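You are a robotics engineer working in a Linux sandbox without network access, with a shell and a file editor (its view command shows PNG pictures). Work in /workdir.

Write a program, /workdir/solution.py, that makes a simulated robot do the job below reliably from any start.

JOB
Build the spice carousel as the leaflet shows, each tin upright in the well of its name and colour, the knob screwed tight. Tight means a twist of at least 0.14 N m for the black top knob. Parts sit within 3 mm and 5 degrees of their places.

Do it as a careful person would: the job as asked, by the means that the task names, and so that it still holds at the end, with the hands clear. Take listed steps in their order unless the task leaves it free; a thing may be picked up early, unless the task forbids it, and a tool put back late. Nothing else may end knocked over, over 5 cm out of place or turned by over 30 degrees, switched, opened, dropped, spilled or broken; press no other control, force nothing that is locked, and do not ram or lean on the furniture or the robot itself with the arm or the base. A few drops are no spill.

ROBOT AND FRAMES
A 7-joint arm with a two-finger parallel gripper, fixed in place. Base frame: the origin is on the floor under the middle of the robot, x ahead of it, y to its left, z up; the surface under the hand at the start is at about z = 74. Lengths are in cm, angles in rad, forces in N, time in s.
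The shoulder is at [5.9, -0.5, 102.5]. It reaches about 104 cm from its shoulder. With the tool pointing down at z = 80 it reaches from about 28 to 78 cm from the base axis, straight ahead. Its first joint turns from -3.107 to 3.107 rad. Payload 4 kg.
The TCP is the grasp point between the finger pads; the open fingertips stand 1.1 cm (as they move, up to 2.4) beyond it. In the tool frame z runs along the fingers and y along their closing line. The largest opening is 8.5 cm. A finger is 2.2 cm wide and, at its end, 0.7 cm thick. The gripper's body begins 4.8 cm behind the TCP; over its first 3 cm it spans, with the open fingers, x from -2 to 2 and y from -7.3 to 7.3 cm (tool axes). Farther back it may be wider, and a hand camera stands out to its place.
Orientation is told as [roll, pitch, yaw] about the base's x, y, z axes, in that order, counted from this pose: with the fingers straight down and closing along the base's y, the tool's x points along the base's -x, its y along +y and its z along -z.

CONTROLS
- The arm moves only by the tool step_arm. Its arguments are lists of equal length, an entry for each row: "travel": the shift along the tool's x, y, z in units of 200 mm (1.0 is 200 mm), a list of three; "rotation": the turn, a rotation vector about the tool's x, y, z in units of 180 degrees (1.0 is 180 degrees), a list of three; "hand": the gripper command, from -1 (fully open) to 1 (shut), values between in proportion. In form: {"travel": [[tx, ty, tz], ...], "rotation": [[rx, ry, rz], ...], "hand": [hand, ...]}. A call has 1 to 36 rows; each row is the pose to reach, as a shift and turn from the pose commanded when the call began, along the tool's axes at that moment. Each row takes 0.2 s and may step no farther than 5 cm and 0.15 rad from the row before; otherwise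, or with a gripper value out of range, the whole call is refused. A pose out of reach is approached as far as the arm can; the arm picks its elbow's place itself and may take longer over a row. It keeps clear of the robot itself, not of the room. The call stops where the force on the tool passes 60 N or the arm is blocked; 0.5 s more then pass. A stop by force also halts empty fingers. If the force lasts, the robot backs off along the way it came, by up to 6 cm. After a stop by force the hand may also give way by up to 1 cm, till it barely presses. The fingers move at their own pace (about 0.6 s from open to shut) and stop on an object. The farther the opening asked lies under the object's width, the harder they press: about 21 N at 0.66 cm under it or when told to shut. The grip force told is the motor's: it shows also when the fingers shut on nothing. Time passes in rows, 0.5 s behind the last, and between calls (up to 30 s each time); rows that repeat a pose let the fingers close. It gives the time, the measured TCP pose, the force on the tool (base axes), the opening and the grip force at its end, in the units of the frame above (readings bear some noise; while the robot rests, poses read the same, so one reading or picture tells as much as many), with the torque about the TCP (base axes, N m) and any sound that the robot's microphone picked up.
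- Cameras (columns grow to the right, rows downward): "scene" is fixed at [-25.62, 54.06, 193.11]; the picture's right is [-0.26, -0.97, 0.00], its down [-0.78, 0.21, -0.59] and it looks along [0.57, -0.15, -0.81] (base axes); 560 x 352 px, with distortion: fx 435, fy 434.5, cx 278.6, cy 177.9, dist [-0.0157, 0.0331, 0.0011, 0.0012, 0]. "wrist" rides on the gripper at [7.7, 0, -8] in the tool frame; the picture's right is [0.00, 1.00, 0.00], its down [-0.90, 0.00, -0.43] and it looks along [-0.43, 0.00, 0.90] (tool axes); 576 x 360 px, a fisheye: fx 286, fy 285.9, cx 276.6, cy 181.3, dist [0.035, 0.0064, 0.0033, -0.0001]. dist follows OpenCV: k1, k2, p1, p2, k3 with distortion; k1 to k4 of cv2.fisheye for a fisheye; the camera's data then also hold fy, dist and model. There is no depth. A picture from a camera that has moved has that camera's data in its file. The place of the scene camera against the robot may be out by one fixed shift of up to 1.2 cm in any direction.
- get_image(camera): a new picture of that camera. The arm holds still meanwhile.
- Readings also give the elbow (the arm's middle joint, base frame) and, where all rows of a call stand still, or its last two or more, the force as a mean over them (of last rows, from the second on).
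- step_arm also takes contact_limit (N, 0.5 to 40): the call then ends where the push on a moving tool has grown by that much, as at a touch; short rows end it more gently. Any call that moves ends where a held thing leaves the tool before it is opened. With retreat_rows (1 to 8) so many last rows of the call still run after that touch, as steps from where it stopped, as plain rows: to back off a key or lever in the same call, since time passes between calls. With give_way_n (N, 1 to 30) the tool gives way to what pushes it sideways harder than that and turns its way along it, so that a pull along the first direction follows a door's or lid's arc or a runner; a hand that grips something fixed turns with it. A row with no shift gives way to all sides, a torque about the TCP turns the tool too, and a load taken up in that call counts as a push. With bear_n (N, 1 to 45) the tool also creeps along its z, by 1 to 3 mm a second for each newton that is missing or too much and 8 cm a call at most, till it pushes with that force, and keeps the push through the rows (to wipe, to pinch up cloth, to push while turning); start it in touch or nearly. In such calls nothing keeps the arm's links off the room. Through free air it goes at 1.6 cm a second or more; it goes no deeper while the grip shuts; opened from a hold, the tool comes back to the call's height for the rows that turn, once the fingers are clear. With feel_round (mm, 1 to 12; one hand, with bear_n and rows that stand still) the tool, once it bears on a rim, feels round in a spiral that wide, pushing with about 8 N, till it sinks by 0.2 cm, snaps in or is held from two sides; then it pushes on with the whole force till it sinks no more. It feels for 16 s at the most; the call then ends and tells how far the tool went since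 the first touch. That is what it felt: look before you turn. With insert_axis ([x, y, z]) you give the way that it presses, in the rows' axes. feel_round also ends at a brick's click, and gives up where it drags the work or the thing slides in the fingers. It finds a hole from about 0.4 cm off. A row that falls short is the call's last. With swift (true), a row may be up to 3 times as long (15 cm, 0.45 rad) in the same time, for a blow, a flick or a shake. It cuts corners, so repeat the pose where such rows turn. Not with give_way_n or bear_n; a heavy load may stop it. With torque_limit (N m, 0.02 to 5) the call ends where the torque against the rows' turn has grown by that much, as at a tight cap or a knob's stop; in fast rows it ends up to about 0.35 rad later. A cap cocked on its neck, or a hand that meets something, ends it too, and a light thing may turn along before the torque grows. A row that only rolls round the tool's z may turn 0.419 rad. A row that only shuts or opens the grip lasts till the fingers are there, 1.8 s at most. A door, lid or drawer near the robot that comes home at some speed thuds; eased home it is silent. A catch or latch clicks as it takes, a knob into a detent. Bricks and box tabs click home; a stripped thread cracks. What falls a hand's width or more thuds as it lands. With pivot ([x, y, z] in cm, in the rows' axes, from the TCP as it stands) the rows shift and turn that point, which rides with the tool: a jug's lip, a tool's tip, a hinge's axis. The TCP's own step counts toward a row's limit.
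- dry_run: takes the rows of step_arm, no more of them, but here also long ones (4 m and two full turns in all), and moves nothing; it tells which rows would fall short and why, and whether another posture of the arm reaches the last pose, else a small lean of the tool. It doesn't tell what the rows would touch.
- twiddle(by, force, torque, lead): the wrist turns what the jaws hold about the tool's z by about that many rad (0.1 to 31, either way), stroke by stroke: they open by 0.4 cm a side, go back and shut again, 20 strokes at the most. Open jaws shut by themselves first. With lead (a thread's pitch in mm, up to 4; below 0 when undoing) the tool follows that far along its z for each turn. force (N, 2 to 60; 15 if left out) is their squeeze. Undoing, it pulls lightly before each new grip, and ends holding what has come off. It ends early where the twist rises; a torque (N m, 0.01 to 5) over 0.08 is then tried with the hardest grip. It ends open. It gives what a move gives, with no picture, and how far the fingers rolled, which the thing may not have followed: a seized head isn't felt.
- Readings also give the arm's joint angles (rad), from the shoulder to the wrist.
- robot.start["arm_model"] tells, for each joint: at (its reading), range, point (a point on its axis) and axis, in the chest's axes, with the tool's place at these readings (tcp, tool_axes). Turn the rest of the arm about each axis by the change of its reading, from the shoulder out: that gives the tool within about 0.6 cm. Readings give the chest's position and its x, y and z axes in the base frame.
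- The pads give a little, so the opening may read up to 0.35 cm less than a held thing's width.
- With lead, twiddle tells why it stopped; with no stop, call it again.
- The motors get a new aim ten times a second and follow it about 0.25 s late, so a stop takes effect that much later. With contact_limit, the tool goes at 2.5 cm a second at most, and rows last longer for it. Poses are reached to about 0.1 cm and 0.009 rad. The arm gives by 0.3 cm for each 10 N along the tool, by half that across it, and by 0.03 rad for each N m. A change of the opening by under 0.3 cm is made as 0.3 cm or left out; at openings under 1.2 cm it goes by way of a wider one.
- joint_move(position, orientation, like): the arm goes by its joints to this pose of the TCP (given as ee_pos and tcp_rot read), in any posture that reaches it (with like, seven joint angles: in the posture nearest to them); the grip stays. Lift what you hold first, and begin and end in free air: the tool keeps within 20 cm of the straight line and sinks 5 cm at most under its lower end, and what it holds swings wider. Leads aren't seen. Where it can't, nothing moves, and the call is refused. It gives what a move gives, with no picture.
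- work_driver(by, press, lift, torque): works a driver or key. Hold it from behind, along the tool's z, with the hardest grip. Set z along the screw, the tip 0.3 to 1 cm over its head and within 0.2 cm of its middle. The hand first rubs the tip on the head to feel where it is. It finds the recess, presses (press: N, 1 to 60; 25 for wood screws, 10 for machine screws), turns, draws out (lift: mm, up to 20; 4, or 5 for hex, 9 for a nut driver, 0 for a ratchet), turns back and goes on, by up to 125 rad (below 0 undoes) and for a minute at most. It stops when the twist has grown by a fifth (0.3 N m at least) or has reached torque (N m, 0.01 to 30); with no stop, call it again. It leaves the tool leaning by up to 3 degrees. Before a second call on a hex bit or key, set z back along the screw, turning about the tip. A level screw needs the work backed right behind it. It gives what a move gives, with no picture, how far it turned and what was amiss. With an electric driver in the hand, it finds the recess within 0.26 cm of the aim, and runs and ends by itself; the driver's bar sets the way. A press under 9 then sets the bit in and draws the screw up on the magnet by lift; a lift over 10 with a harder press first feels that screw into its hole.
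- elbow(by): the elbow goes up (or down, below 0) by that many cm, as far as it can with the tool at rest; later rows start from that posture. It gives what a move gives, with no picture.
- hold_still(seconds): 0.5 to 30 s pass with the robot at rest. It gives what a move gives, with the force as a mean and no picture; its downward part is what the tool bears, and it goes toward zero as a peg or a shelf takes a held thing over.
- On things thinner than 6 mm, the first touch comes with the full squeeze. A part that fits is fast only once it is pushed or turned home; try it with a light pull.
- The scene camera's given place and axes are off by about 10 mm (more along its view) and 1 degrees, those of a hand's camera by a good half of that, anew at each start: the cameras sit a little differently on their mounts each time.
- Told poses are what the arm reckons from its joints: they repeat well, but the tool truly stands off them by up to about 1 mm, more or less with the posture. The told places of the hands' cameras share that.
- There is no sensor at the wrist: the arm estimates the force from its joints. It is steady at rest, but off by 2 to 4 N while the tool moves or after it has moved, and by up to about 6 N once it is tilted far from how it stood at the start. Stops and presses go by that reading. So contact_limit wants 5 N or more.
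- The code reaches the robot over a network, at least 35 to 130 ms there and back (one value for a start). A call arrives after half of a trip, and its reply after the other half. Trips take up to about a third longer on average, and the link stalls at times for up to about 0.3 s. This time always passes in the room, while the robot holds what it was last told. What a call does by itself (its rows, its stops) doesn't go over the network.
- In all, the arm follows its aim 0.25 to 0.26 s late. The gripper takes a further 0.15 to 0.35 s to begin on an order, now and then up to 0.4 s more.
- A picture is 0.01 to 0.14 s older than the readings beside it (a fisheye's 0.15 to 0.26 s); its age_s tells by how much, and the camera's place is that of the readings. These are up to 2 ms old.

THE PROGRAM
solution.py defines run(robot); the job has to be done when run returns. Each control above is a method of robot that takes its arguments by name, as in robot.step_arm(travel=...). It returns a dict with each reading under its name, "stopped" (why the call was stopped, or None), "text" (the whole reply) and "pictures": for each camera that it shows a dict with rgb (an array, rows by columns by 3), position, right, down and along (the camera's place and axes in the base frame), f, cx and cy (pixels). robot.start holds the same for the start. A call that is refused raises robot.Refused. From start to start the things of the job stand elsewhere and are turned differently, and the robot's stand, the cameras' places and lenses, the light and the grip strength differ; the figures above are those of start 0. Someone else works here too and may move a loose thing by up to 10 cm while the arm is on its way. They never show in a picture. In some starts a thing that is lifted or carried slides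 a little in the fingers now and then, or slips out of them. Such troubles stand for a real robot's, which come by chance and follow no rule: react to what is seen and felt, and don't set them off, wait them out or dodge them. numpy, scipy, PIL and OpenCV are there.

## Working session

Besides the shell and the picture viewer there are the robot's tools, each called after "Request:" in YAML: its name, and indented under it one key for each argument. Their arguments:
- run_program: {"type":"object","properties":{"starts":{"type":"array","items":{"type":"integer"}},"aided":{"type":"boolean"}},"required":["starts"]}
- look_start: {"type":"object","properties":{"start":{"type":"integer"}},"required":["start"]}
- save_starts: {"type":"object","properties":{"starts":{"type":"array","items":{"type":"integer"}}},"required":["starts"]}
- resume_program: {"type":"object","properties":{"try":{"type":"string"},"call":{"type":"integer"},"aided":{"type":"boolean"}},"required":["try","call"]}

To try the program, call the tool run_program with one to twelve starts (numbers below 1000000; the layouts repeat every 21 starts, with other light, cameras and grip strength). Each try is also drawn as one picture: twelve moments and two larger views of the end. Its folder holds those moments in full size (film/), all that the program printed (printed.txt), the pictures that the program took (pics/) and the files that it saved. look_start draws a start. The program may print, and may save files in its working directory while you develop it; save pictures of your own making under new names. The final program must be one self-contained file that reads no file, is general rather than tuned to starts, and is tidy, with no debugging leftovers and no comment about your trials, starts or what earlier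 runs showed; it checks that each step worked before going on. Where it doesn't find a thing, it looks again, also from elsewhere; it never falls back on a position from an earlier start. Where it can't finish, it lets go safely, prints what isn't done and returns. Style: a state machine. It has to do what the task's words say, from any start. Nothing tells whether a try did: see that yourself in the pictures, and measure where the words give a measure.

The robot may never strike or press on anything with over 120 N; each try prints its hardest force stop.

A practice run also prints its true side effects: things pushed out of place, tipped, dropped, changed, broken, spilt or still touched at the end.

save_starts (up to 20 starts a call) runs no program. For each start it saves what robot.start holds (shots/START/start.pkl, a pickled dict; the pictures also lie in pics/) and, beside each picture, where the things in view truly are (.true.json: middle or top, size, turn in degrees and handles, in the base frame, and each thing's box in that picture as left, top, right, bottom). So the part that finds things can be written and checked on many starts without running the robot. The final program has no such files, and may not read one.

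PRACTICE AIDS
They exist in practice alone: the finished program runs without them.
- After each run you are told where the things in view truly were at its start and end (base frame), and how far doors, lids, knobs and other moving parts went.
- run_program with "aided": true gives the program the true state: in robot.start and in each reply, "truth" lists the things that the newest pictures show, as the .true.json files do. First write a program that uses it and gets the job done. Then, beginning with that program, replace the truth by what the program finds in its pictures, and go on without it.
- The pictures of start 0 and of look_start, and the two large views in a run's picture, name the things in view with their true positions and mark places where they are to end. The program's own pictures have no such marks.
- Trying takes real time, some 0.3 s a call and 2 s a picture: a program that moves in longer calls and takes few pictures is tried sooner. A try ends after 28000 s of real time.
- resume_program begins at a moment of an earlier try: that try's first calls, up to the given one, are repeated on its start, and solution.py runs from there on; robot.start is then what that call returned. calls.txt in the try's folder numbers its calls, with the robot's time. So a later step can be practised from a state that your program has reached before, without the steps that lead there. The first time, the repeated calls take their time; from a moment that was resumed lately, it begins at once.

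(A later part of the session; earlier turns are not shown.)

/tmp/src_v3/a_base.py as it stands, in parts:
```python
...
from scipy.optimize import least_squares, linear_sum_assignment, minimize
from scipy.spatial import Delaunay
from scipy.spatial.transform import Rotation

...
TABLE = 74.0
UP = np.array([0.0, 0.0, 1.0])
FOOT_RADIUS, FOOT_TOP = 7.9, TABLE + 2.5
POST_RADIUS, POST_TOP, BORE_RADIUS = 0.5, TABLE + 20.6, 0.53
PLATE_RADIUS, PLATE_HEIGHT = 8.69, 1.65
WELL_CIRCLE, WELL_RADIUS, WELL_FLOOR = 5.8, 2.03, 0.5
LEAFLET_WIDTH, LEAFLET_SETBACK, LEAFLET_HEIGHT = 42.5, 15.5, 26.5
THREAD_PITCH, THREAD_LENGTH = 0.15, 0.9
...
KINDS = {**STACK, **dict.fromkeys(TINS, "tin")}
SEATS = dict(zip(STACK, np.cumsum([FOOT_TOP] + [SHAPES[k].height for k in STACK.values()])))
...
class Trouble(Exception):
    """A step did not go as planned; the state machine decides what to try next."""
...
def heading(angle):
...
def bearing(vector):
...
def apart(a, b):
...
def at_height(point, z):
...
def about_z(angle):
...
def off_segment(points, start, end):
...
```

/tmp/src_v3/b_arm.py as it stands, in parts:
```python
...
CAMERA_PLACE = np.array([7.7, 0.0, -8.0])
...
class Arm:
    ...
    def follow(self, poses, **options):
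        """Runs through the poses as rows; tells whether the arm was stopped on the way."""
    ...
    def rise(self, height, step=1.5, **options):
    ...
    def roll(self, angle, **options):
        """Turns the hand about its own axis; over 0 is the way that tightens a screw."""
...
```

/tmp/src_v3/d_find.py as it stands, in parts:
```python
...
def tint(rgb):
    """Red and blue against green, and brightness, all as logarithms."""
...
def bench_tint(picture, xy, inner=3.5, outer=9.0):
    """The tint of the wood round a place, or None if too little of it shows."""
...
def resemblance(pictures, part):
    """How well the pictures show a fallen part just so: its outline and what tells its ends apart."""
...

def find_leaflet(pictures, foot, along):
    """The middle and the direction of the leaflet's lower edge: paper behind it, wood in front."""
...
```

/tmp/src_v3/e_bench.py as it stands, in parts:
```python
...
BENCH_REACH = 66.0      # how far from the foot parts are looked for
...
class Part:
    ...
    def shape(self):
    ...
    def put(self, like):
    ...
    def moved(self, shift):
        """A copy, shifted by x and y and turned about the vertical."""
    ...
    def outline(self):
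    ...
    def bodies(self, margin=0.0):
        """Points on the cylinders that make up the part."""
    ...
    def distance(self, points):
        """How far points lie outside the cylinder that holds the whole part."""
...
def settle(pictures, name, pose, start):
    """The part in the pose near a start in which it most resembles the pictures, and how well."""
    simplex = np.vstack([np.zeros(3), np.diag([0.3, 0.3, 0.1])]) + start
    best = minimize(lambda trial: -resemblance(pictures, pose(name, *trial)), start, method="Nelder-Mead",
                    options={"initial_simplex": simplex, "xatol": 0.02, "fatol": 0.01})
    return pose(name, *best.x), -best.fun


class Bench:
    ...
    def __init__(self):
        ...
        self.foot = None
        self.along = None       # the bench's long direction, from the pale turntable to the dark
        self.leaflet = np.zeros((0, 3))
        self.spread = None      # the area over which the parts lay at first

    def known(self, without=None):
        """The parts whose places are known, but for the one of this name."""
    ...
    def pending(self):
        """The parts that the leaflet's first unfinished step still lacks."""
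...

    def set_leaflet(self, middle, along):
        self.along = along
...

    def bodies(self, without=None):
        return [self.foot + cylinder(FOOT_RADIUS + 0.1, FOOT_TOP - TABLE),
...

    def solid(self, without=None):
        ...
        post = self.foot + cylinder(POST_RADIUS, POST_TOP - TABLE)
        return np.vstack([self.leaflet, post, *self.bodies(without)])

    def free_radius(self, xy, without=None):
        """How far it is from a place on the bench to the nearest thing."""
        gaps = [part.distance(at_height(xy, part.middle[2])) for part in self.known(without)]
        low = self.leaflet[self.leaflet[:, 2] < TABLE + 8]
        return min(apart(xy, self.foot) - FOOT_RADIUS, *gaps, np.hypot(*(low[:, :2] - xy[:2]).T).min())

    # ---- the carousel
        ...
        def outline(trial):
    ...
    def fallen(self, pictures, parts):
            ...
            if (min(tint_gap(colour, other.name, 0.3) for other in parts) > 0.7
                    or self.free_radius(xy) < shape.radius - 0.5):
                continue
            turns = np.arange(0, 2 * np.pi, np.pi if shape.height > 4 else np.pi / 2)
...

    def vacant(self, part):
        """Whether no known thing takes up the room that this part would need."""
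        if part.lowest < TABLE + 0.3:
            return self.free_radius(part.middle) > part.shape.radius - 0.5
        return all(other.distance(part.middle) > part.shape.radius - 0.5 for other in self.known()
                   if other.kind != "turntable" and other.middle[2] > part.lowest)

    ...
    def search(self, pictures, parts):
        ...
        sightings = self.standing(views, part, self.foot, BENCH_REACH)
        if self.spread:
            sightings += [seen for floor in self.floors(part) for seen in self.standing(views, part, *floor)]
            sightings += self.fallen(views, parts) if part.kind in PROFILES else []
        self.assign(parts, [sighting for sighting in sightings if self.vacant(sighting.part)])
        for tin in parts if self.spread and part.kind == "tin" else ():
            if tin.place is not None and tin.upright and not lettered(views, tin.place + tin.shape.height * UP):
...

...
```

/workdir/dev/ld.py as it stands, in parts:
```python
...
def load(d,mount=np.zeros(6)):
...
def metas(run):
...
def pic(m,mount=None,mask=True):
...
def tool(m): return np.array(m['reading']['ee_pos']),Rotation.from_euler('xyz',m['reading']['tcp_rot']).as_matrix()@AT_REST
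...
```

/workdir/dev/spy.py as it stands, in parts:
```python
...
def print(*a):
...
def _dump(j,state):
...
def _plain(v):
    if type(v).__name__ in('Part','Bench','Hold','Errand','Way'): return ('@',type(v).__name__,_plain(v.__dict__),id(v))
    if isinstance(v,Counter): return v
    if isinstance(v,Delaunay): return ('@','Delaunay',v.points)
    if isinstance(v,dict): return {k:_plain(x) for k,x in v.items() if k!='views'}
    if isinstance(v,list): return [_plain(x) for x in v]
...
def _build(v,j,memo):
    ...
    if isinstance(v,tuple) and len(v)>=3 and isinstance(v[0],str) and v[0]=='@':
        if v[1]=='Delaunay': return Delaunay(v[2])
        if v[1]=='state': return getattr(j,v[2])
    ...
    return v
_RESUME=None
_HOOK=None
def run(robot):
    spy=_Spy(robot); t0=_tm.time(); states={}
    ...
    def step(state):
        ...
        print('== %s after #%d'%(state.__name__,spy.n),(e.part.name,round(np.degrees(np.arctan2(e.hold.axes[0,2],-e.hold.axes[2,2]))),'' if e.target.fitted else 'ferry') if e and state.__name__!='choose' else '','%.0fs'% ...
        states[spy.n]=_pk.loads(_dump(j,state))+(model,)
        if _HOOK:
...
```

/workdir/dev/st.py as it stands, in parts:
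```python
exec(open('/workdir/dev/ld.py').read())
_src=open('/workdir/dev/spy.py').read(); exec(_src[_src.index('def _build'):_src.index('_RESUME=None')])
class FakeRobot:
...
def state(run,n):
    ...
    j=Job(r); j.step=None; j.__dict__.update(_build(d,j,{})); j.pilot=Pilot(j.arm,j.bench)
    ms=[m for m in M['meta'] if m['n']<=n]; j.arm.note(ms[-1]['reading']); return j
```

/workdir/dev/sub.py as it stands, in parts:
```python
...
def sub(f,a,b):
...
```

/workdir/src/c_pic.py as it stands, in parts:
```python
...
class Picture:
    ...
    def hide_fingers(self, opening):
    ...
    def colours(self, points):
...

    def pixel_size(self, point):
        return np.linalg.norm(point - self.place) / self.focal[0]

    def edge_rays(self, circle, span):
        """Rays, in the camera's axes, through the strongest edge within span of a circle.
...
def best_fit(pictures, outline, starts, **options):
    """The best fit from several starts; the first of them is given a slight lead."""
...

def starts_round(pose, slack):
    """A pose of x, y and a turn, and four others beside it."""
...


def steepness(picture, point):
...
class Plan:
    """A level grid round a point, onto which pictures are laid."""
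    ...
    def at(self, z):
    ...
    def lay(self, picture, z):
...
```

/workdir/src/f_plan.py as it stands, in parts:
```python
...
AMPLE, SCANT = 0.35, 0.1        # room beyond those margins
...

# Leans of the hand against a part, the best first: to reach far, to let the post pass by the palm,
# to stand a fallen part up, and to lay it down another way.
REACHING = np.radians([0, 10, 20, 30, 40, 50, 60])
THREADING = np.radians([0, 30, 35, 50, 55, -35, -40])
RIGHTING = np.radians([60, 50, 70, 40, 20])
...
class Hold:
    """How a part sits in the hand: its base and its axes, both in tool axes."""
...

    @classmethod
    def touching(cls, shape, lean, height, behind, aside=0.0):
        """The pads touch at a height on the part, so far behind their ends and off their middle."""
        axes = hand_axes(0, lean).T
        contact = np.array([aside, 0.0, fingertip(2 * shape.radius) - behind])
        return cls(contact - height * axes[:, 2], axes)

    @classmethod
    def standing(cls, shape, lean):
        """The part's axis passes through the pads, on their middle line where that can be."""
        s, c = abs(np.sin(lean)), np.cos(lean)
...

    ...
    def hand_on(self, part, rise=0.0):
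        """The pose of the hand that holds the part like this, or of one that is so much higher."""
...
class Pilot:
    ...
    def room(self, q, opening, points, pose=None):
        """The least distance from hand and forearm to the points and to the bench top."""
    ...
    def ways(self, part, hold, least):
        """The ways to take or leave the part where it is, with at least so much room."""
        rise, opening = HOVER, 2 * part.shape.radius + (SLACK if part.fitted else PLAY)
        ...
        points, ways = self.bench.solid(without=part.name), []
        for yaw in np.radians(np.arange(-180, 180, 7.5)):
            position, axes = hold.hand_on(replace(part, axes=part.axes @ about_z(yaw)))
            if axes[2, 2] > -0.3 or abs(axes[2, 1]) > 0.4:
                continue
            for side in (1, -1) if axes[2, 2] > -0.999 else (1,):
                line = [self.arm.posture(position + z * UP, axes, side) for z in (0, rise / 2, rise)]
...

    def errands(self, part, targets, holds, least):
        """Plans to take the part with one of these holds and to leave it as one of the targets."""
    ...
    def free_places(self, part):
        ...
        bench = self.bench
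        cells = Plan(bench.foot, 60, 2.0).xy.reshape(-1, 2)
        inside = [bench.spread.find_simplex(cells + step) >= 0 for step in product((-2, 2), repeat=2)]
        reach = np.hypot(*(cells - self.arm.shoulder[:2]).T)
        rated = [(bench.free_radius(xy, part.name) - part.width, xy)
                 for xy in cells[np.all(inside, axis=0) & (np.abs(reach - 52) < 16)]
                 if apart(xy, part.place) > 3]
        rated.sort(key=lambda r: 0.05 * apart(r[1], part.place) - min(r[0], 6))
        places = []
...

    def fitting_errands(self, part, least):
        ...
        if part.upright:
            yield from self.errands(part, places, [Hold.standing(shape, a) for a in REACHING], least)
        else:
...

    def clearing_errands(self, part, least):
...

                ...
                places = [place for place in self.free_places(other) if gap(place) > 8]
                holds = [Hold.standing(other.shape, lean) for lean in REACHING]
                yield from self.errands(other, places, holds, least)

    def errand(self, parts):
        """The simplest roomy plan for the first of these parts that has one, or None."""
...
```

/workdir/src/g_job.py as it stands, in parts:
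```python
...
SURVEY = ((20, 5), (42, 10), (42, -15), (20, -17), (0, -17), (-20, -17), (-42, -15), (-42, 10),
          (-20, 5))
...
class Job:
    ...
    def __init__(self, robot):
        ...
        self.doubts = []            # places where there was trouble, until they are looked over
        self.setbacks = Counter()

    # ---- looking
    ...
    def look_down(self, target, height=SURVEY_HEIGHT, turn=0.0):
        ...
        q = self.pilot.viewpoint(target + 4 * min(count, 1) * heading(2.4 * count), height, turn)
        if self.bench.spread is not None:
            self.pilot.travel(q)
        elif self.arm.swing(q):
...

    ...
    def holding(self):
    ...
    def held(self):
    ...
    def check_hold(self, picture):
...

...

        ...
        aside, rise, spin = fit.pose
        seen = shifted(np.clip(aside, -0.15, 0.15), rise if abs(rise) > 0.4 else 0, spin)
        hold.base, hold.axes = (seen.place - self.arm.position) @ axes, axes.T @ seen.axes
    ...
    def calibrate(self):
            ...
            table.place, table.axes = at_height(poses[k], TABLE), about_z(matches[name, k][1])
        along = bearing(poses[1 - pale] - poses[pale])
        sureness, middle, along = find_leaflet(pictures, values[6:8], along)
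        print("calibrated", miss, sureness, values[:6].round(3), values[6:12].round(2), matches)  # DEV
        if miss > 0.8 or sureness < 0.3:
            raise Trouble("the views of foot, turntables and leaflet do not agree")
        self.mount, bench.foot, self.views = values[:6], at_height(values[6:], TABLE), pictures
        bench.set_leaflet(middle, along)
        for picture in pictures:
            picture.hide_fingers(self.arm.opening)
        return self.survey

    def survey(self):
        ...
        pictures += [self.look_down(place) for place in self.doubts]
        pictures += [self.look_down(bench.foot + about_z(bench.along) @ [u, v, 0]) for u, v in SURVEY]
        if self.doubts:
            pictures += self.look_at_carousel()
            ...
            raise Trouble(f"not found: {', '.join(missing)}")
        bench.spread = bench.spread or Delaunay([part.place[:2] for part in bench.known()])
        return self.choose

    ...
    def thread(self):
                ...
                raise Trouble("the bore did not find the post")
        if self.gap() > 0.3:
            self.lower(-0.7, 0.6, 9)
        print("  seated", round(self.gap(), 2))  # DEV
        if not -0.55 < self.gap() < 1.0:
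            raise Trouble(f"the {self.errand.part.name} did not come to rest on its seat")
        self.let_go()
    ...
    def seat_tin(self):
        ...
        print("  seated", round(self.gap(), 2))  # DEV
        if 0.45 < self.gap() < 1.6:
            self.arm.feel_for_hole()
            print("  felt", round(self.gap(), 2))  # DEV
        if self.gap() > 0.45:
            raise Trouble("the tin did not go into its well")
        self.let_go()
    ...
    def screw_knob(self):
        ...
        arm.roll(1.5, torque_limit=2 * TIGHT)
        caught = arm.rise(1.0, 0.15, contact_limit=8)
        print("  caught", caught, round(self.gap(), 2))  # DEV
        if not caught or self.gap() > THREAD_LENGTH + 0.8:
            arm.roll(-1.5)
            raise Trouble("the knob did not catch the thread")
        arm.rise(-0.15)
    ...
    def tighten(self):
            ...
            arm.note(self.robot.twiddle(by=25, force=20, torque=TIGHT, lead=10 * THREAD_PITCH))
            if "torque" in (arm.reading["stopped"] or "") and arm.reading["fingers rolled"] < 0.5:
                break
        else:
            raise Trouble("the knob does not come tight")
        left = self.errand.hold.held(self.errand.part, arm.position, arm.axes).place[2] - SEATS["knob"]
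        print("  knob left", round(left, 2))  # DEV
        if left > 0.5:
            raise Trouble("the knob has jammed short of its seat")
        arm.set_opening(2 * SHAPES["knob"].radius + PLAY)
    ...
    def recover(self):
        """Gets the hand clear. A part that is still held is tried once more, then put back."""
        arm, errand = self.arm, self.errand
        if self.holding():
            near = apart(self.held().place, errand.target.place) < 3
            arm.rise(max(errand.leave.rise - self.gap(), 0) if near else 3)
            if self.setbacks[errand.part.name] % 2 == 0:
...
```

View /workdir/v/a.png

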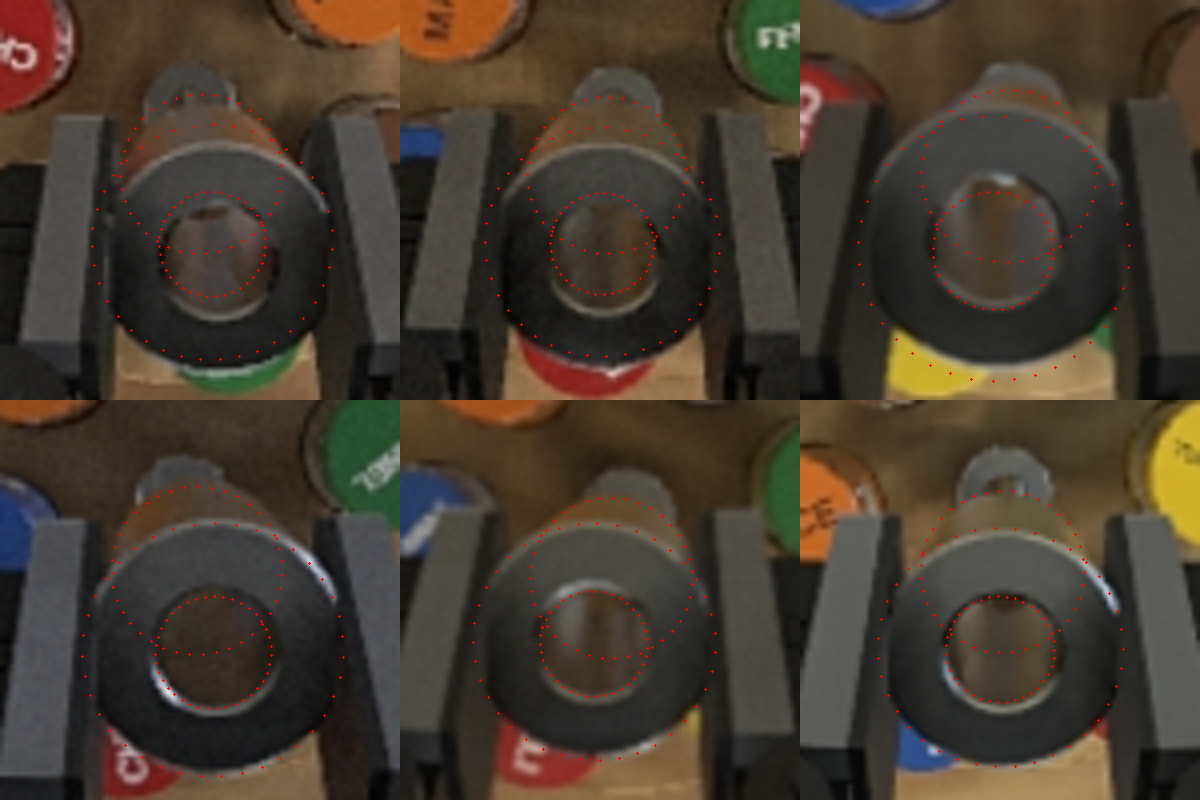

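```bash
cd /workdir; python3 - <<'E'
exec(open('/workdir/dev/sub.py').read())
# --- near fits
sub('c_pic.py','''    def pixel_size(self, point):
        return np.linalg.norm(point - self.place) / self.focal[0]
''','''    def pixel_size(self, point):
        """What a pixel spans at a point; close by, the chamfers of the parts set the limit instead."""
        return max(np.linalg.norm(point - self.place) / self.focal[0], 0.06)
''')
sub('a_base.py','POST_RADIUS, POST_TOP, BORE_RADIUS = 0.5, TABLE + 20.6, 0.53','POST_RADIUS, POST_TOP, BORE_RADIUS = 0.5, TABLE + 20.6, 0.56')
sub('g_job.py','rise if abs(rise) > 0.4 else 0','rise if rise < -0.4 else 0')
sub('g_job.py','''        if self.gap() > 0.3:
            self.lower(-0.7, 0.6, 9)
        print("  seated", round(self.gap(), 2))  # DEV
        if not -0.55 < self.gap() < 1.0:
''','''        if self.gap() > 0.3:
            self.lower(-1.2, 0.6, 9)
        print("  seated", round(self.gap(), 2))  # DEV
        if not -0.85 < self.gap() < 1.2:
''')
sub('g_job.py','''        if 0.45 < self.gap() < 1.6:''','''        if 0.45 < self.gap() < 1.8:''')
sub('g_job.py','''        if self.gap() > 0.45:
            raise''','''        if self.gap() > 0.65:
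            raise''')
# --- knob
sub('g_job.py','''        caught = arm.rise(1.0, 0.15, contact_limit=8)
        print("  caught", caught, round(self.gap(), 2))  # DEV
        if not caught or self.gap() > THREAD_LENGTH + 0.8:
            arm.roll(-1.5)
''','''        gap = self.gap()
        arm.rise(2.0, 0.15, contact_limit=8)
        print("  caught", round(gap, 2), round(self.gap(), 2))  # DEV
        if self.gap() > gap + 0.5 or gap > THREAD_LENGTH + 0.8:
            arm.roll(-1.5)
''')
sub('g_job.py','''            if "torque" in (arm.reading["stopped"] or "") and arm.reading["fingers rolled"] < 0.5:
                break
        else:
            raise Trouble("the knob does not come tight")
        left = self.errand.hold.held(self.errand.part, arm.position, arm.axes).place[2] - SEATS["knob"]
        print("  knob left", round(left, 2))  # DEV
        if left > 0.5:
''','''            self.screwed += arm.reading["fingers rolled"] / (2 * np.pi) * THREAD_PITCH
            if "torque" in (arm.reading["stopped"] or "") and arm.reading["fingers rolled"] < 0.5:
                break
        else:
            raise Trouble("the knob does not come tight")
        print("  knob left", round(THREAD_LENGTH - self.screwed, 2))  # DEV
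        if self.screwed < THREAD_LENGTH - 0.25:
''')
sub('g_job.py','''        self.setbacks = Counter()
''','''        self.screwed = 0.0          # how far the knob has gone down its thread
        self.setbacks = Counter()
''')
sub('g_job.py','''        arm, errand = self.arm, self.errand
        if self.holding():
            near''','''        arm, errand = self.arm, self.errand
        arm.follow([arm.aim] * 3)       # fingers that have lost their part shut meanwhile
        if self.holding():
            near''')
# --- leaflet
sub('a_base.py','LEAFLET_WIDTH, LEAFLET_SETBACK, LEAFLET_HEIGHT = 42.5, 15.5, 26.5','LEAFLET_SIZE = np.array([42.4, 15.0, 26.5])     # its width, and how far it leans back and rises')
s=open('src/d_find.py').read()
s=s[:s.index('def find_leaflet')]+'''def bare_wood(pictures, plan, foot):
    """For each cell of a plan: in what share of the steep views it has the colour of the bench."""
    total, weights = np.zeros(plan.xy.shape[:2], np.float32), 1e-3
    for picture in pictures:
        rgb, seen = plan.lay(picture, TABLE)
        wood = bench_tint(picture, foot, 9, 25)
        if wood is not None:
            weight = seen * steepness(picture, plan.at(TABLE)) ** 6
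            total += weight * (np.linalg.norm((tint(rgb) - wood)[..., :2], axis=2) < 0.18)
            weights += weight
    return total / weights


def leaflet_face(pose, across, rise):
    """Points on the leaflet. Across runs from -0.5 to 0.5 along its lower edge, rise from 0 to 1."""
    shares = np.stack(np.broadcast_arrays(across, rise, rise), -1)
    return at_height(pose, TABLE) + shares * LEAFLET_SIZE @ about_z(pose[2]).T


def find_leaflet(pictures, foot, along):
    """The middle and direction of the leaflet's lower edge, with wood before it and none behind."""
    plan = Plan(foot, 70, 0.5)
    wood = bare_wood(pictures, plan, foot)
    offsets = Plan((0, 0), LEAFLET_SIZE[0] / 2 + 6, plan.pitch).xy
    best, pose = 0.3, None
    for angle in along + np.radians(np.arange(-40, 41, 2)):
        u, v = np.moveaxis(offsets @ about_z(angle)[:2, :2], -1, 0)
        beside = np.abs(u) - LEAFLET_SIZE[0] / 2
        behind, before = np.abs(v - 1.5) < 1.2, np.abs(v + 1.5) < 1.2
        sheet, front, ends = behind & (beside < 0), before & (beside < 0), behind & (np.abs(beside - 3) < 2)
        kernel = 0.7 * front / front.sum() + 0.3 * ends / ends.sum() - sheet / sheet.sum()
        score = cv2.filter2D(wood, -1, kernel, borderType=cv2.BORDER_CONSTANT)
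        u, v = np.moveaxis((plan.xy - foot[:2]) @ about_z(angle)[:2, :2], -1, 0)
        score[(np.abs(u) > 30) | (v < 8) | (v > 50)] = 0
        cell = np.unravel_index(score.argmax(), score.shape)
        if score[cell] > best:
            best, pose = score[cell], np.append(plan.xy[cell], angle)
    print("  leaflet", best, pose)  # DEV
    return pose


def fit_leaflet(pictures, start):
    """Moves the leaflet's lower edge and its sides onto the change from paper to wood."""
    line = np.linspace(0.02, 0.98, 40)
    band = np.linspace(0.1, 1.0, 6)[:, None] / LEAFLET_SIZE[0]

    def rim(pose, out):
        front = leaflet_face(pose, line - 0.5, -np.minimum(out, 0))
        front -= np.maximum(out, 0)[..., None] * LEAFLET_SIZE[0] * heading(pose[2] + np.pi / 2)
        return np.hstack([front, *(leaflet_face(pose, side * (0.5 + out), 0.3 * line[::2]) for side in (1, -1))])

    def mismatch(pose):
        points, total = np.vstack([rim(pose, band), rim(pose, -band)]), 0.0
        for picture in pictures:
            rgb, seen = picture.colours(points)
            warmth = np.clip(tint(rgb) @ [1, -1, 0], 0, 0.8) * seen.all(0) * steepness(picture, points[0]) ** 4
            total += warmth[6:].sum() - warmth[:6].sum()
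        return total

    return descend(mismatch, start, (0.4, 0.4, 0.02))[0]
'''
open('src/d_find.py','w').write(s)
sub('c_pic.py','''def starts_round(''','''def descend(cost, start, steps):
    """The values near a start at which a cost is least, and that cost."""
    simplex = np.vstack([np.zeros(len(steps)), np.diag(steps)]) + start
    best = minimize(cost, start, method="Nelder-Mead",
                    options={"initial_simplex": simplex, "xatol": 0.02, "fatol": 0.01})
    return best.x, best.fun


def starts_round(''')
sub('e_bench.py','''    simplex = np.vstack([np.zeros(3), np.diag([0.3, 0.3, 0.1])]) + start
    best = minimize(lambda trial: -resemblance(pictures, pose(name, *trial)), start, method="Nelder-Mead",
                    options={"initial_simplex": simplex, "xatol": 0.02, "fatol": 0.01})
    return pose(name, *best.x), -best.fun
''','''    best, cost = descend(lambda trial: -resemblance(pictures, pose(name, *trial)), start, (0.3, 0.3, 0.1))
    return pose(name, *best), -cost
''')
E
python3 - <<'E'
exec(open('/tmp/t3.py').read().split("for r in sorted")[0])
ims=[]
for r in sorted(glob.glob('/workdir/runs/027*')):
    run=os.path.basename(r); ms=metas(run); M=pickle.load(open(r+'/meta.pkl','rb'))
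    j=state(run,max(k for k in M['states'] if k<100)); b=j.bench; mid=b.leaflet[:30].mean(0)+about_z(b.along)@[0,.5,0]
    pics=[pic(m,j.mount) for m in ms if m['state'] in('calibrate','survey')][:12]
    v,e,n=fit(pics,np.array([*mid[:2],b.along,42.5,15.5,26.5]))
    for P in (pics[:3],pics):
        t=time.time(); p0=find_leaflet(P,b.foot,b.along+.2); p1=fit_leaflet(P,p0)
        print(run,len(P),*[np.append((p[:2]-v[:2])@about_z(v[2])[:2,:2],np.degrees(p[2]-v[2])) for p in (p0,p1)],'%.1fs'%(time.time()-t))
    pl=Plan(b.foot,70,.5); ims.append((bare_wood(pics,pl,b.foot)*255).astype(np.uint8)[::-1,::-1])
sheet(ims,4)
E
```

```text
  leaflet 0.9828508198556801 [72.75 47.35 -0.81]
027_start105 3 [ 0.   -0.08 -0.  ] [-0.05  0.12  0.04] 0.3s
  leaflet 0.8932026061520536 [72.75 47.35 -0.81]
027_start105 12 [ 0.   -0.08 -0.  ] [0.01 0.09 0.05] 0.5s
  leaflet 0.9725273856565468 [ 61.47 -35.4   -2.29]
027_start106 3 [-0.37 -0.11 -0.71] [-0.04  0.13  0.01] 0.2s
  leaflet 0.953508299374737 [ 61.47 -35.9   -2.29]
027_start106 12 [ 0.01  0.21 -0.71] [0.08 0.1  0.2 ] 0.5s
  leaflet 0.9583026428833847 [71.39 40.53 -0.81]
027_start107 3 [ 0.64 -0.1   0.72] [-0.06  0.13 -0.17] 0.3s
  leaflet 0.9324799454703657 [70.89 41.03 -0.81]
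027_start107 12 [-0.07 -0.12  0.72] [-0.    0.09 -0.02] 0.5s
  leaflet 0.9910097632994115 [68.82 36.72 -0.86]
027_start108 3 [0.07 0.14 0.5 ] [0.01 0.11 0.03] 0.3s
  leaflet 0.9536028997181965 [68.82 36.72 -0.86]
027_start108 12 [0.07 0.14 0.5 ] [ 0.04  0.1  -0.06] 0.5s
  leaflet 0.9868852466426558 [73.29 44.3  -0.73]
027_start109 3 [ 0.29 -0.11  0.03] [-0.08  0.11 -0.2 ] 0.3s
  leaflet 0.970702480016195 [73.29 44.3  -0.73]
027_start109 12 [ 0.29 -0.11  0.03] [-0.02  0.1   0.  ] 0.5s
  leaflet 0.9605243339376673 [67.75 27.2  -0.72]
027_start110 3 [ 0.17 -0.12 -0.48] [0.02 0.11 0.04] 0.3s
  leaflet 0.9515831402285148 [67.75 27.2  -0.72]
027_start110 12 [ 0.17 -0.12 -0.48] [ 0.01  0.09 -0.05] 0.5s
  leaflet 0.9554821547309231 [72.8  29.46 -0.8 ]
027_start111 3 [ 0.75 -0.12  0.76] [-0.01  0.12 -0.06] 0.3s
  leaflet 0.9385607128395621 [72.3  29.96 -0.8 ]
027_start111 12 [ 0.04 -0.14  0.76] [ 0.03  0.1  -0.01] 0.4s
  leaflet 0.9774632436587966 [67.44 34.68 -0.72]
027_start112 3 [ 0.38 -0.11  0.46] [-0.07  0.13 -0.1 ] 0.3s
  leaflet 0.9444717182675649 [67.44 34.68 -0.72]
027_start112 12 [ 0.38 -0.11  0.46] [-0.02  0.11 -0.32] 0.5s
  leaflet 0.9376830647975443 [64.47 39.97 -0.81]
027_start113 3 [ 0.04 -0.17 -0.87] [-0.03  0.08 -0.11] 0.3s
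  leaflet 0.86810863164025 [64.47 40.47 -0.81]
027_start113 12 [-0.32  0.18 -0.87] [-0.01  0.1   0.06] 0.5s
  leaflet 0.9543059736568509 [59.3  47.03 -0.86]
027_start114 3 [0.06 0.13 1.08] [0.   0.08 0.11] 0.3s
  leaflet 0.9290070473636647 [59.3  47.03 -0.9 ]
027_start114 12 [ 0.06  0.13 -0.92] [ 0.05  0.08 -0.  ] 0.5s
  leaflet 0.9684386959357042 [62.39 48.17 -0.6 ]
027_start115 3 [-0.26 -0.01  0.18] [-0.14  0.14  0.01] 0.3s
  leaflet 0.9497138580588445 [62.39 48.17 -0.6 ]
027_start115 12 [-0.26 -0.01  0.18] [-0.03  0.08  0.05] 0.5s
  leaflet 0.9683984609182944 [64.71 50.48 -0.7 ]
027_start116 3 [-0.71  0.05 -0.63] [-0.06  0.13  0.06] 0.3s
  leaflet 0.9536336037011947 [65.21 49.98 -0.7 ]
027_start116 12 [-0.   -0.01 -0.63] [0.05 0.11 0.05] 0.6s
```

View /workdir/v/a.png

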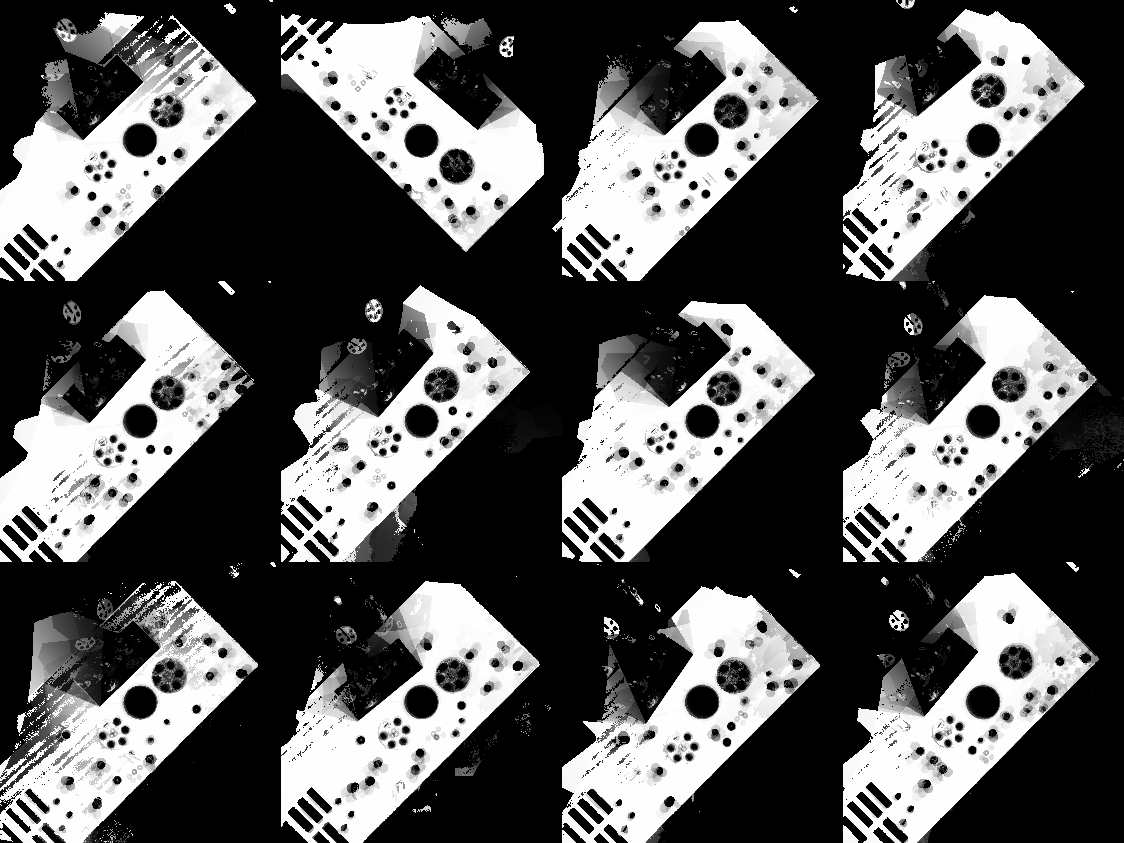

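```bash
cd /workdir; python3 - <<'E'
exec(open('/workdir/dev/sub.py').read())
sub('a_base.py','from scipy.spatial import Delaunay\n','')
sub('e_bench.py','''        self.along = None       # the bench's long direction, from the pale turntable to the dark
        self.leaflet = np.zeros((0, 3))
        self.spread = None      # the area over which the parts lay at first
''','''        self.leaflet = None     # the middle of its lower edge, and its direction along the bench
        self.plan = None        # a grid on the bench, laid when the first survey is done
        self.margins = None     # for each cell: how far it is to the bench's edge or a strange thing
''')
s=open('src/e_bench.py').read()
a=s.index('    def set_leaflet'); b=s.index('    def bodies(self, without')
s=s[:a]+'''    def locate_leaflet(self, pictures, along):
        pose = find_leaflet(pictures, self.foot, along)
        if pose is None:
            raise Trouble("the leaflet is not in sight")
        self.leaflet = fit_leaflet(pictures, pose)

    def map_out(self, pictures):
        """Notes where the bench is bare but for the kit: only there can a part turn up or be put."""
        plan = self.plan = Plan(self.foot, BENCH_REACH + 6, 0.5)
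        bare = ndimage.maximum_filter(bare_wood(pictures, plan, self.foot), 3) > 0.25
        bare |= np.linalg.norm(plan.at(TABLE) - self.foot, axis=2) < FOOT_RADIUS + 2
        for part in self.known():
            bare |= part.distance(plan.at(part.middle[2])) < 2
        self.margins = plan.pitch * ndimage.distance_transform_edt(bare)

'''+s[b:]
open('src/e_bench.py','w').write(s)
sub('e_bench.py','''        return np.vstack([self.leaflet, post, *self.bodies(without)])
''','''        face = leaflet_face(self.leaflet, np.linspace(-0.5, 0.5, 30)[:, None], np.linspace(0, 1, 20))
        sides = leaflet_face(self.leaflet, [[-0.503], [0.503]], np.linspace(0, 1, 60)).reshape(-1, 3)
        below = [sides[::3] - share * (sides[::3, 2:] - TABLE) * UP for share in np.linspace(0.1, 1, 10)]
        return np.vstack([face.reshape(-1, 3), sides, *below, post, *self.bodies(without)])
''')
sub('e_bench.py','''        """How far it is from a place on the bench to the nearest thing."""
        gaps = [part.distance(at_height(xy, part.middle[2])) for part in self.known(without)]
        low = self.leaflet[self.leaflet[:, 2] < TABLE + 8]
        return min(apart(xy, self.foot) - FOOT_RADIUS, *gaps, np.hypot(*(low[:, :2] - xy[:2]).T).min())
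''','''        """How far it is from a place to the nearest thing, or to the wall behind the leaflet."""
        gaps = [part.distance(at_height(xy, part.middle[2])) for part in self.known(without)]
        u, v, _ = (at_height(xy, 0) - at_height(self.leaflet, 0)) @ about_z(self.leaflet[2])
        return min(apart(xy, self.foot) - FOOT_RADIUS, *gaps, LEAFLET_SIZE[1] + 4 - v,
                   np.hypot(max(abs(u) - LEAFLET_SIZE[0] / 2, 0), min(v, 0)))
''')
sub('e_bench.py','''                    or self.free_radius(xy) < shape.radius - 0.5):
                continue''','''                    or not self.vacant(Part(part.name, at_height(xy, TABLE)))):
                continue''')
sub('e_bench.py','''        if part.lowest < TABLE + 0.3:
            return self.free_radius(part.middle) > part.shape.radius - 0.5
''','''        if self.plan and not self.margins[self.plan.cell(part.middle[:2])]:
            return False
        if part.lowest < TABLE + 0.3:
            return self.free_radius(part.middle) > part.shape.radius - 0.5
''')
sub('e_bench.py','        if self.spread:\n','        if self.plan:\n')
sub('e_bench.py','parts if self.spread and','parts if self.plan and')
sub('f_plan.py','''        cells = Plan(bench.foot, 60, 2.0).xy.reshape(-1, 2)
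        inside = [bench.spread.find_simplex(cells + step) >= 0 for step in product((-2, 2), repeat=2)]
        reach = np.hypot(*(cells - self.arm.shoulder[:2]).T)
        rated = [(bench.free_radius(xy, part.name) - part.width, xy)
                 for xy in cells[np.all(inside, axis=0) & (np.abs(reach - 52) < 16)]
                 if apart(xy, part.place) > 3]
''','''        cells = bench.plan.xy[::4, ::4][bench.margins[::4, ::4] > part.width + 4]
        rated = [(bench.free_radius(xy, part.name) - part.width, xy) for xy in cells
                 if 36 < apart(xy, self.arm.shoulder) < 68 and apart(xy, part.place) > 3]
''')
sub('f_plan.py','''        for yaw in np.radians(np.arange(-180, 180, 7.5)):
            position, axes = hold.hand_on(replace(part, axes=part.axes @ about_z(yaw)))
            if axes[2, 2] > -0.3 or abs(axes[2, 1]) > 0.4:
                continue
''','''        for yaw in np.radians(np.arange(-180, 180, 7.5 if least > SCANT else 2.5)):
            position, axes = hold.hand_on(replace(part, axes=part.axes @ about_z(yaw)))
            if axes[2, 2] > -0.3 or abs(axes[2, 1]) > 0.4:
                continue
            eye = position + axes @ CAMERA_PLACE
            if not part.fitted and off_segment(points, eye, part.middle + UP).min() < 0.9:
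                continue
''')
sub('f_plan.py','''        """The ways to take or leave the part where it is, with at least so much room."""''','''        """The ways to take or leave the part where it is, with so much room and a view of it."""''')
sub('f_plan.py','''    @classmethod
    def fallen(cls''','''    @classmethod
    def ferrying(cls, shape):
        """The holds that serve to move a standing part about; the last take it by its very top."""
        top = replace(shape, tips=max(shape.tips, shape.height - 1.3),
                      contact=max(shape.contact, shape.height - 0.5))
        return ([cls.standing(shape, lean) for lean in REACHING]
                + [cls.standing(top, lean) for lean in STRETCHING])

    @classmethod
    def fallen(cls''')
sub('f_plan.py','''# Leans of the hand against a part, the best first: to reach far, to let the post pass by the palm,
# to stand a fallen part up, and to lay it down another way.
REACHING = np.radians([0, 10, 20, 30, 40, 50, 60])
''','''# Leans of the hand against a part, the best first: to reach far, to reach round something there,
# to let the post pass by the palm, to stand a fallen part up, and to lay it down another way.
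REACHING = np.radians([0, 10, 20, 30, 40, 50, 60])
STRETCHING = np.radians([50, 60, 65, 70])
''')
sub('f_plan.py','places, [Hold.standing(shape, a) for a in REACHING], least)','places, Hold.ferrying(shape), least)')
sub('f_plan.py','''                holds = [Hold.standing(other.shape, lean) for lean in REACHING]
                yield from self.errands(other, places, holds, least)''','''                yield from self.errands(other, places, Hold.ferrying(other.shape), least)''')
sub('g_job.py','        if self.bench.spread is not None:\n','        if self.bench.plan:\n')
sub('g_job.py','''        along = bearing(poses[1 - pale] - poses[pale])
        sureness, middle, along = find_leaflet(pictures, values[6:8], along)
        print("calibrated", miss, sureness, values[:6].round(3), values[6:12].round(2), matches)  # DEV
        if miss > 0.8 or sureness < 0.3:
            raise Trouble("the views of foot, turntables and leaflet do not agree")
        self.mount, bench.foot, self.views = values[:6], at_height(values[6:], TABLE), pictures
        bench.set_leaflet(middle, along)
        for picture in pictures:
            picture.hide_fingers(self.arm.opening)
        return self.survey
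''','''        print("calibrated", round(miss, 2), values[:6].round(3), values[6:12].round(2), [round(m[0], 2) for m in matches.values()])  # DEV
        if miss > 0.8:
            raise Trouble("the views of the foot and the turntables do not agree")
        bench.foot = at_height(values[6:], TABLE)
        bench.locate_leaflet(pictures, bearing(poses[1 - pale] - poses[pale]))
        self.mount, self.views = values[:6], pictures
        for picture in pictures:
            picture.hide_fingers(self.arm.opening)
        return self.survey
''')
sub('g_job.py','''        pictures += [self.look_down(bench.foot + about_z(bench.along) @ [u, v, 0]) for u, v in SURVEY]
''','''        along = bench.leaflet[2]
        pictures += [self.look_down(bench.foot + about_z(along) @ [u, v, 0]) for u, v in SURVEY]
        bench.locate_leaflet(pictures, along)
''')
sub('g_job.py','''        bench.spread = bench.spread or Delaunay([part.place[:2] for part in bench.known()])
''','''        if not bench.plan:
            bench.map_out(pictures)
''')
s=open('dev/spy.py').read()
s=s.replace("('Part','Bench','Hold','Errand','Way')","('Part','Bench','Hold','Errand','Way','Plan')").replace("    if isinstance(v,Delaunay): return ('@','Delaunay',v.points)\n","").replace("if v[1]=='Delaunay': return Delaunay(v[2])","if v[1]=='Delaunay': return None")
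s=s.replace("states[spy.n]=_pk.loads(_dump(j,state))+(model,)","st=_pk.loads(_dump(j,state)); b=st[0]['bench'][2]\n        if b['plan']: b['plan'],b['margins']=_keep.setdefault(0,(b['plan'],b['margins']))\n        states[spy.n]=st+(model,)").replace("_RESUME=None\n","_RESUME=None\n_keep={}\n")
open('dev/spy.py','w').write(s)
s=open('dev/st.py').read()
s=s.replace("; return j","""
    if 'spread' in j.bench.__dict__:
        b=j.bench; P=[pic(m,j.mount) for m in metas(run) if m['state'] in('calibrate','survey')][:12]; b.locate_leaflet(P,b.along)
        first=_build(M['states'][min(k for k,s in M['states'].items() if s[1]=='choose')][0]['bench'],j,{}); first.map_out(P); b.plan,b.margins=first.plan,first.margins; del b.spread
    return j
def resurvey(run,n):
    \"\"\"Runs the survey that began after call n on its pictures.\"\"\"
    j=state(run,n); q=[pic(m) for m in metas(run) if m['n']>n and m['state']=='survey']
    j.look_down=lambda *a,**k:q.pop(0); t=time.time()
    try: j.survey()
    except Trouble as e: print(e)
    print('survey %.1fs'%(time.time()-t)); return j""")
open('dev/st.py','w').write(s)
E
cat > /tmp/t2.py <<'E'
exec(open('/workdir/dev/st.py').read())
def plan(j):
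    t=time.time(); e=j.pilot.errand([p for p in j.bench.pending() if p.place is not None])
    print('plan %.1fs'%(time.time()-t), e and (e.part.name,round(np.degrees(np.arctan2(e.hold.axes[0,2],-e.hold.axes[2,2]))),round(e.take.room,2),round(e.leave.room,2),e.target.place,e.target.upright,e.take.above))
plan(state('027_start111',457))
for n in (243,293,333,431): plan(resurvey('027_start110',n))
E
python3 /tmp/t2.py | grep -v "  well\|leaflet"
```

```text
Traceback (most recent call last):
  File "/tmp/t2.py", line 5, in <module>
    plan(state('027_start111',457))
         ~~~~~^^^^^^^^^^^^^^^^^^^^
  File "<string>", line 12, in state
ValueError: min() iterable argument is empty
```

```bash
cd /workdir; sed -i "s/if s\[1\]=='choose')/if s[1]=='reach')/" dev/st.py; python3 /tmp/t2.py | grep -v "  well\|leaflet"
```

```text
plan 1.7s ('ginger', 60, np.float64(0.39), np.float64(3.0), array([72.74, 12.94, 74.  ]), np.True_, array([-0.06,  1.29,  0.  ,  0.62, -1.16,  0.78,  1.53]))
  survey [] [('sleeve', array([32.96, 38.16, 75.2 ]), array([-0.44,  0.9 ,  0.  ]))]
survey 10.3s
plan 2.6s ('sleeve', 90, np.float64(2.37), np.float64(2.37), array([32.91, 39.7 , 75.2 ]), np.False_, array([1.03, 0.63, 0.  , 1.64, 0.  , 0.87, 1.  ]))
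  survey [] [('sleeve', array([32.91, 38.26, 75.2 ]), array([-0.46,  0.89,  0.  ]))]
survey 10.8s
plan 2.6s ('sleeve', 90, np.float64(2.37), np.float64(2.37), array([32.91, 39.7 , 75.2 ]), np.False_, array([ 1.03,  0.63,  0.  ,  1.64, -0.  ,  0.87,  1.01]))
  survey [] [('sleeve', array([33.05, 38.2 , 75.2 ]), array([-0.48,  0.88,  0.  ]))]
survey 10.8s
plan 2.7s ('sleeve', 90, np.float64(2.37), np.float64(2.37), array([32.91, 39.7 , 75.2 ]), np.False_, array([ 1.03,  0.63,  0.  ,  1.65, -0.  ,  0.87,  1.04]))
  survey [] [('sleeve', array([32.89, 38.24, 75.2 ]), array([-0.45,  0.89,  0.  ]))]
survey 11.2s
plan 2.7s ('sleeve', 90, np.float64(2.37), np.float64(2.37), array([26.91, 37.7 , 75.2 ]), np.False_, array([ 1.03,  0.63,  0.  ,  1.64, -0.  ,  0.87,  1.  ]))
```

```bash
cd /workdir; cat > /tmp/t7.py <<'E'
exec(open('/workdir/dev/st.py').read())
from collections import defaultdict
import builtins
R=defaultdict(list); rng=np.random.default_rng(0)
runs=sorted(os.path.basename(r) for r in glob.glob('/workdir/runs/027*'))[int(sys.argv[1])::2]
for run in runs:
    for m in metas(run):
        if m['state'] not in('reach','grasp','confirm','carry'): continue
        kind=KINDS[m['part']]
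        if kind=='tin' and rng.random()<.5: continue
        p=pic(m,mask=kind=='turntable'); part=Part(m['part'],m['place'],m['axes'])
        if m['state']=='carry':
            pos,ax=tool(m); held=Hold(*m['hold']).held(part,pos,ax)
            sh=lambda a,r,s:replace(held,place=held.place+a*ax[:,1]+r*UP,axes=held.axes@about_z(s))
            f=best_fit([p],lambda s:sh(*s).outline(),product((0,),(0,-.4,-.8,-1.2,-1.6),(0,-.15,.15,-.3,.3) if kind=='turntable' else (0,)),spans=(.25,.12))
            R['hold',kind].append(f.share); R['rise',kind].append(f.pose[1])
        else:
            f=best_fit([p],lambda s:part.moved(s).outline(),starts_round(np.zeros(3),.3)+[s*UP for s in((-.15,.15,-.3,.3) if kind=='turntable' else ())])
            R[m['state'],kind].append(f.share)
            if m['state']=='reach':
                for d in (1.2,2.5,5):
                    q=part.moved(d*heading(rng.random()*6.3)); g=best_fit([p],lambda s:q.moved(s).outline(),starts_round(np.zeros(3),.4))
                    if apart(q.moved(g.pose).place,part.moved(f.pose).place)>.3: R['false',kind].append(g.share)
for k in sorted(R): v=np.sort(R[k]); print(k,len(v),v[:3],np.median(v).round(2),v[-3:])
E
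(python3 /tmp/t7.py 0 > /tmp/o0 &  python3 /tmp/t7.py 1 > /tmp/o1; wait); paste -d'|' /tmp/o0 <(cut -d')' -f2 /tmp/o1)
```

```text
('confirm', 'collar') 5 [0.48 0.54 0.57] 0.57 [0.57 0.59 0.61]| 5 [0.49 0.52 0.53] 0.53 [0.53 0.54 0.57]
('confirm', 'knob') 5 [0.55 0.59 0.6 ] 0.6 [0.6  0.61 0.64]| 5 [0.65 0.67 0.71] 0.71 [0.71 0.71 0.78]
('confirm', 'ring') 12 [0.73 0.73 0.78] 0.85 [0.88 0.88 0.89]| 11 [0.71 0.81 0.84] 0.89 [0.92 0.92 0.94]
('confirm', 'sleeve') 6 [0.51 0.61 0.61] 0.63 [0.64 0.7  0.82]| 5 [0.67 0.69 0.71] 0.71 [0.71 0.78 0.81]
('confirm', 'tin') 36 [0.48 0.58 0.59] 0.81 [0.92 0.92 0.92]| 34 [0.51 0.63 0.65] 0.84 [0.9 0.9 0.9]
('confirm', 'turntable') 12 [0.6  0.66 0.68] 0.74 [0.78 0.79 0.84]| 11 [0.62 0.67 0.69] 0.76 [0.79 0.83 0.83]
('false', 'collar') 15 [0.   0.09 0.09] 0.19 [0.26 0.28 0.29]| 15 [0. 0. 0.] 0.1 [0.25 0.26 0.38]
('false', 'knob') 17 [0.   0.   0.08] 0.16 [0.23 0.28 0.28]| 24 [0. 0. 0.] 0.13 [0.27 0.27 0.28]
('false', 'ring') 35 [0. 0. 0.] 0.16 [0.27 0.28 0.33]| 31 [0.   0.07 0.09] 0.17 [0.27 0.29 0.31]
('false', 'sleeve') 18 [0.   0.09 0.11] 0.22 [0.26 0.3  0.35]| 36 [0.   0.   0.07] 0.2 [0.31 0.31 0.32]
('false', 'tin') 118 [0.   0.   0.08] 0.19 [0.33 0.38 0.39]| 100 [0. 0. 0.] 0.19 [0.31 0.31 0.33]
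('false', 'turntable') 35 [0.08 0.08 0.08] 0.15 [0.22 0.23 0.24]| 33 [0.05 0.07 0.07] 0.13 [0.29 0.3  0.31]
('grasp', 'collar') 5 [0.94 0.94 0.96] 0.96 [0.96 0.97 0.97]| 5 [0.72 0.94 0.94] 0.94 [0.94 0.94 0.99]
('grasp', 'knob') 6 [0.73 0.83 0.83] 0.84 [0.84 0.87 0.92]| 8 [0.72 0.75 0.78] 0.85 [0.87 0.88 0.89]
('grasp', 'ring') 12 [0.65 0.73 0.84] 0.96 [1. 1. 1.]| 11 [0.61 0.92 0.93] 0.96 [1. 1. 1.]
('grasp', 'sleeve') 6 [0.78 0.82 0.82] 0.83 [0.83 0.84 0.85]| 10 [0.19 0.19 0.23] 0.87 [0.89 0.94 0.96]
('grasp', 'tin') 41 [0.59 0.6  0.6 ] 0.88 [1. 1. 1.]| 37 [0.55 0.71 0.78] 0.94 [1. 1. 1.]
('grasp', 'turntable') 12 [0.55 0.62 0.66] 0.69 [0.72 0.78 0.82]| 11 [0.55 0.58 0.61] 0.7 [0.79 0.79 0.79]
('hold', 'collar') 5 [0.81 0.87 0.87] 0.87 [0.87 0.88 0.91]| 5 [0.69 0.88 0.91] 0.91 [0.91 0.91 0.91]
('hold', 'knob') 7 [0.67 0.72 0.72] 0.75 [0.76 0.76 0.83]| 8 [0.73 0.76 0.77] 0.8 [0.81 0.83 0.84]
('hold', 'ring') 12 [0.58 0.59 0.61] 0.74 [0.77 0.81 0.85]| 11 [0.49 0.53 0.59] 0.72 [0.78 0.8  0.84]
('hold', 'sleeve') 6 [0.54 0.54 0.6 ] 0.61 [0.61 0.62 0.68]| 5 [0.47 0.51 0.6 ] 0.6 [0.6  0.69 0.69]
('hold', 'tin') 45 [0.32 0.48 0.51] 0.74 [0.87 0.89 1.  ]| 39 [0.46 0.52 0.56] 0.78 [0.9  0.92 0.94]
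('hold', 'turntable') 12 [0.51 0.61 0.64] 0.68 [0.71 0.72 0.72]| 11 [0.54 0.6  0.62] 0.68 [0.74 0.74 0.78]
('reach', 'collar') 5 [0.85 0.96 0.97] 0.97 [0.97 1.   1.  ]| 5 [0.71 0.9  0.9 ] 0.9 [0.9 1.  1. ]
('reach', 'knob') 6 [0.64 0.66 0.69] 0.69 [0.69 0.7  0.77]| 8 [0.66 0.66 0.69] 0.72 [0.76 0.77 0.83]
('reach', 'ring') 12 [0.88 0.88 0.93] 0.98 [1. 1. 1.]| 11 [0.91 0.91 0.92] 0.98 [0.99 0.99 0.99]
('reach', 'sleeve') 6 [0.68 0.72 0.73] 0.73 [0.74 0.76 0.78]| 12 [0.   0.18 0.64] 0.83 [0.84 0.84 0.87]
('reach', 'tin') 41 [0.   0.65 0.68] 0.9 [1. 1. 1.]| 34 [0.73 0.83 0.83] 0.92 [0.98 0.98 1.  ]
('reach', 'turntable') 12 [0.64 0.68 0.69] 0.72 [0.74 0.82 0.84]| 11 [0.61 0.62 0.67] 0.72 [0.78 0.82 0.82]
('rise', 'collar') 5 [-0.02 -0.02 -0.  ] -0.0 [-0.    0.02  0.03]| 5 [-0.14 -0.08 -0.03] -0.03 [-0.03 -0.    0.09]
('rise', 'knob') 7 [-0.05 -0.02 -0.  ] 0.0 [0.03 0.05 0.06]| 8 [-0.03 -0.03 -0.02] -0.01 [0.01 0.02 0.05]
('rise', 'ring') 12 [-0.07 -0.02 -0.01] 0.04 [0.11 0.17 0.18]| 11 [-0.16 -0.09 -0.07] -0.0 [0.04 0.05 0.16]
('rise', 'sleeve') 6 [-0.19 -0.12 -0.07] -0.05 [-0.02 -0.01  0.87]| 5 [-0.32 -0.15 -0.08] -0.08 [-0.08 -0.    0.67]
('rise', 'tin') 45 [-1.24 -0.28 -0.24] -0.02 [0.07 0.08 0.11]| 39 [-0.4  -0.28 -0.25] -0.02 [0.05 0.05 0.09]
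('rise', 'turntable') 12 [-0.1  -0.07 -0.02] 0.04 [0.06 0.16 0.23]| 11 [-0.05 -0.03 -0.02] 0.03 [0.12 0.19 0.24]
```

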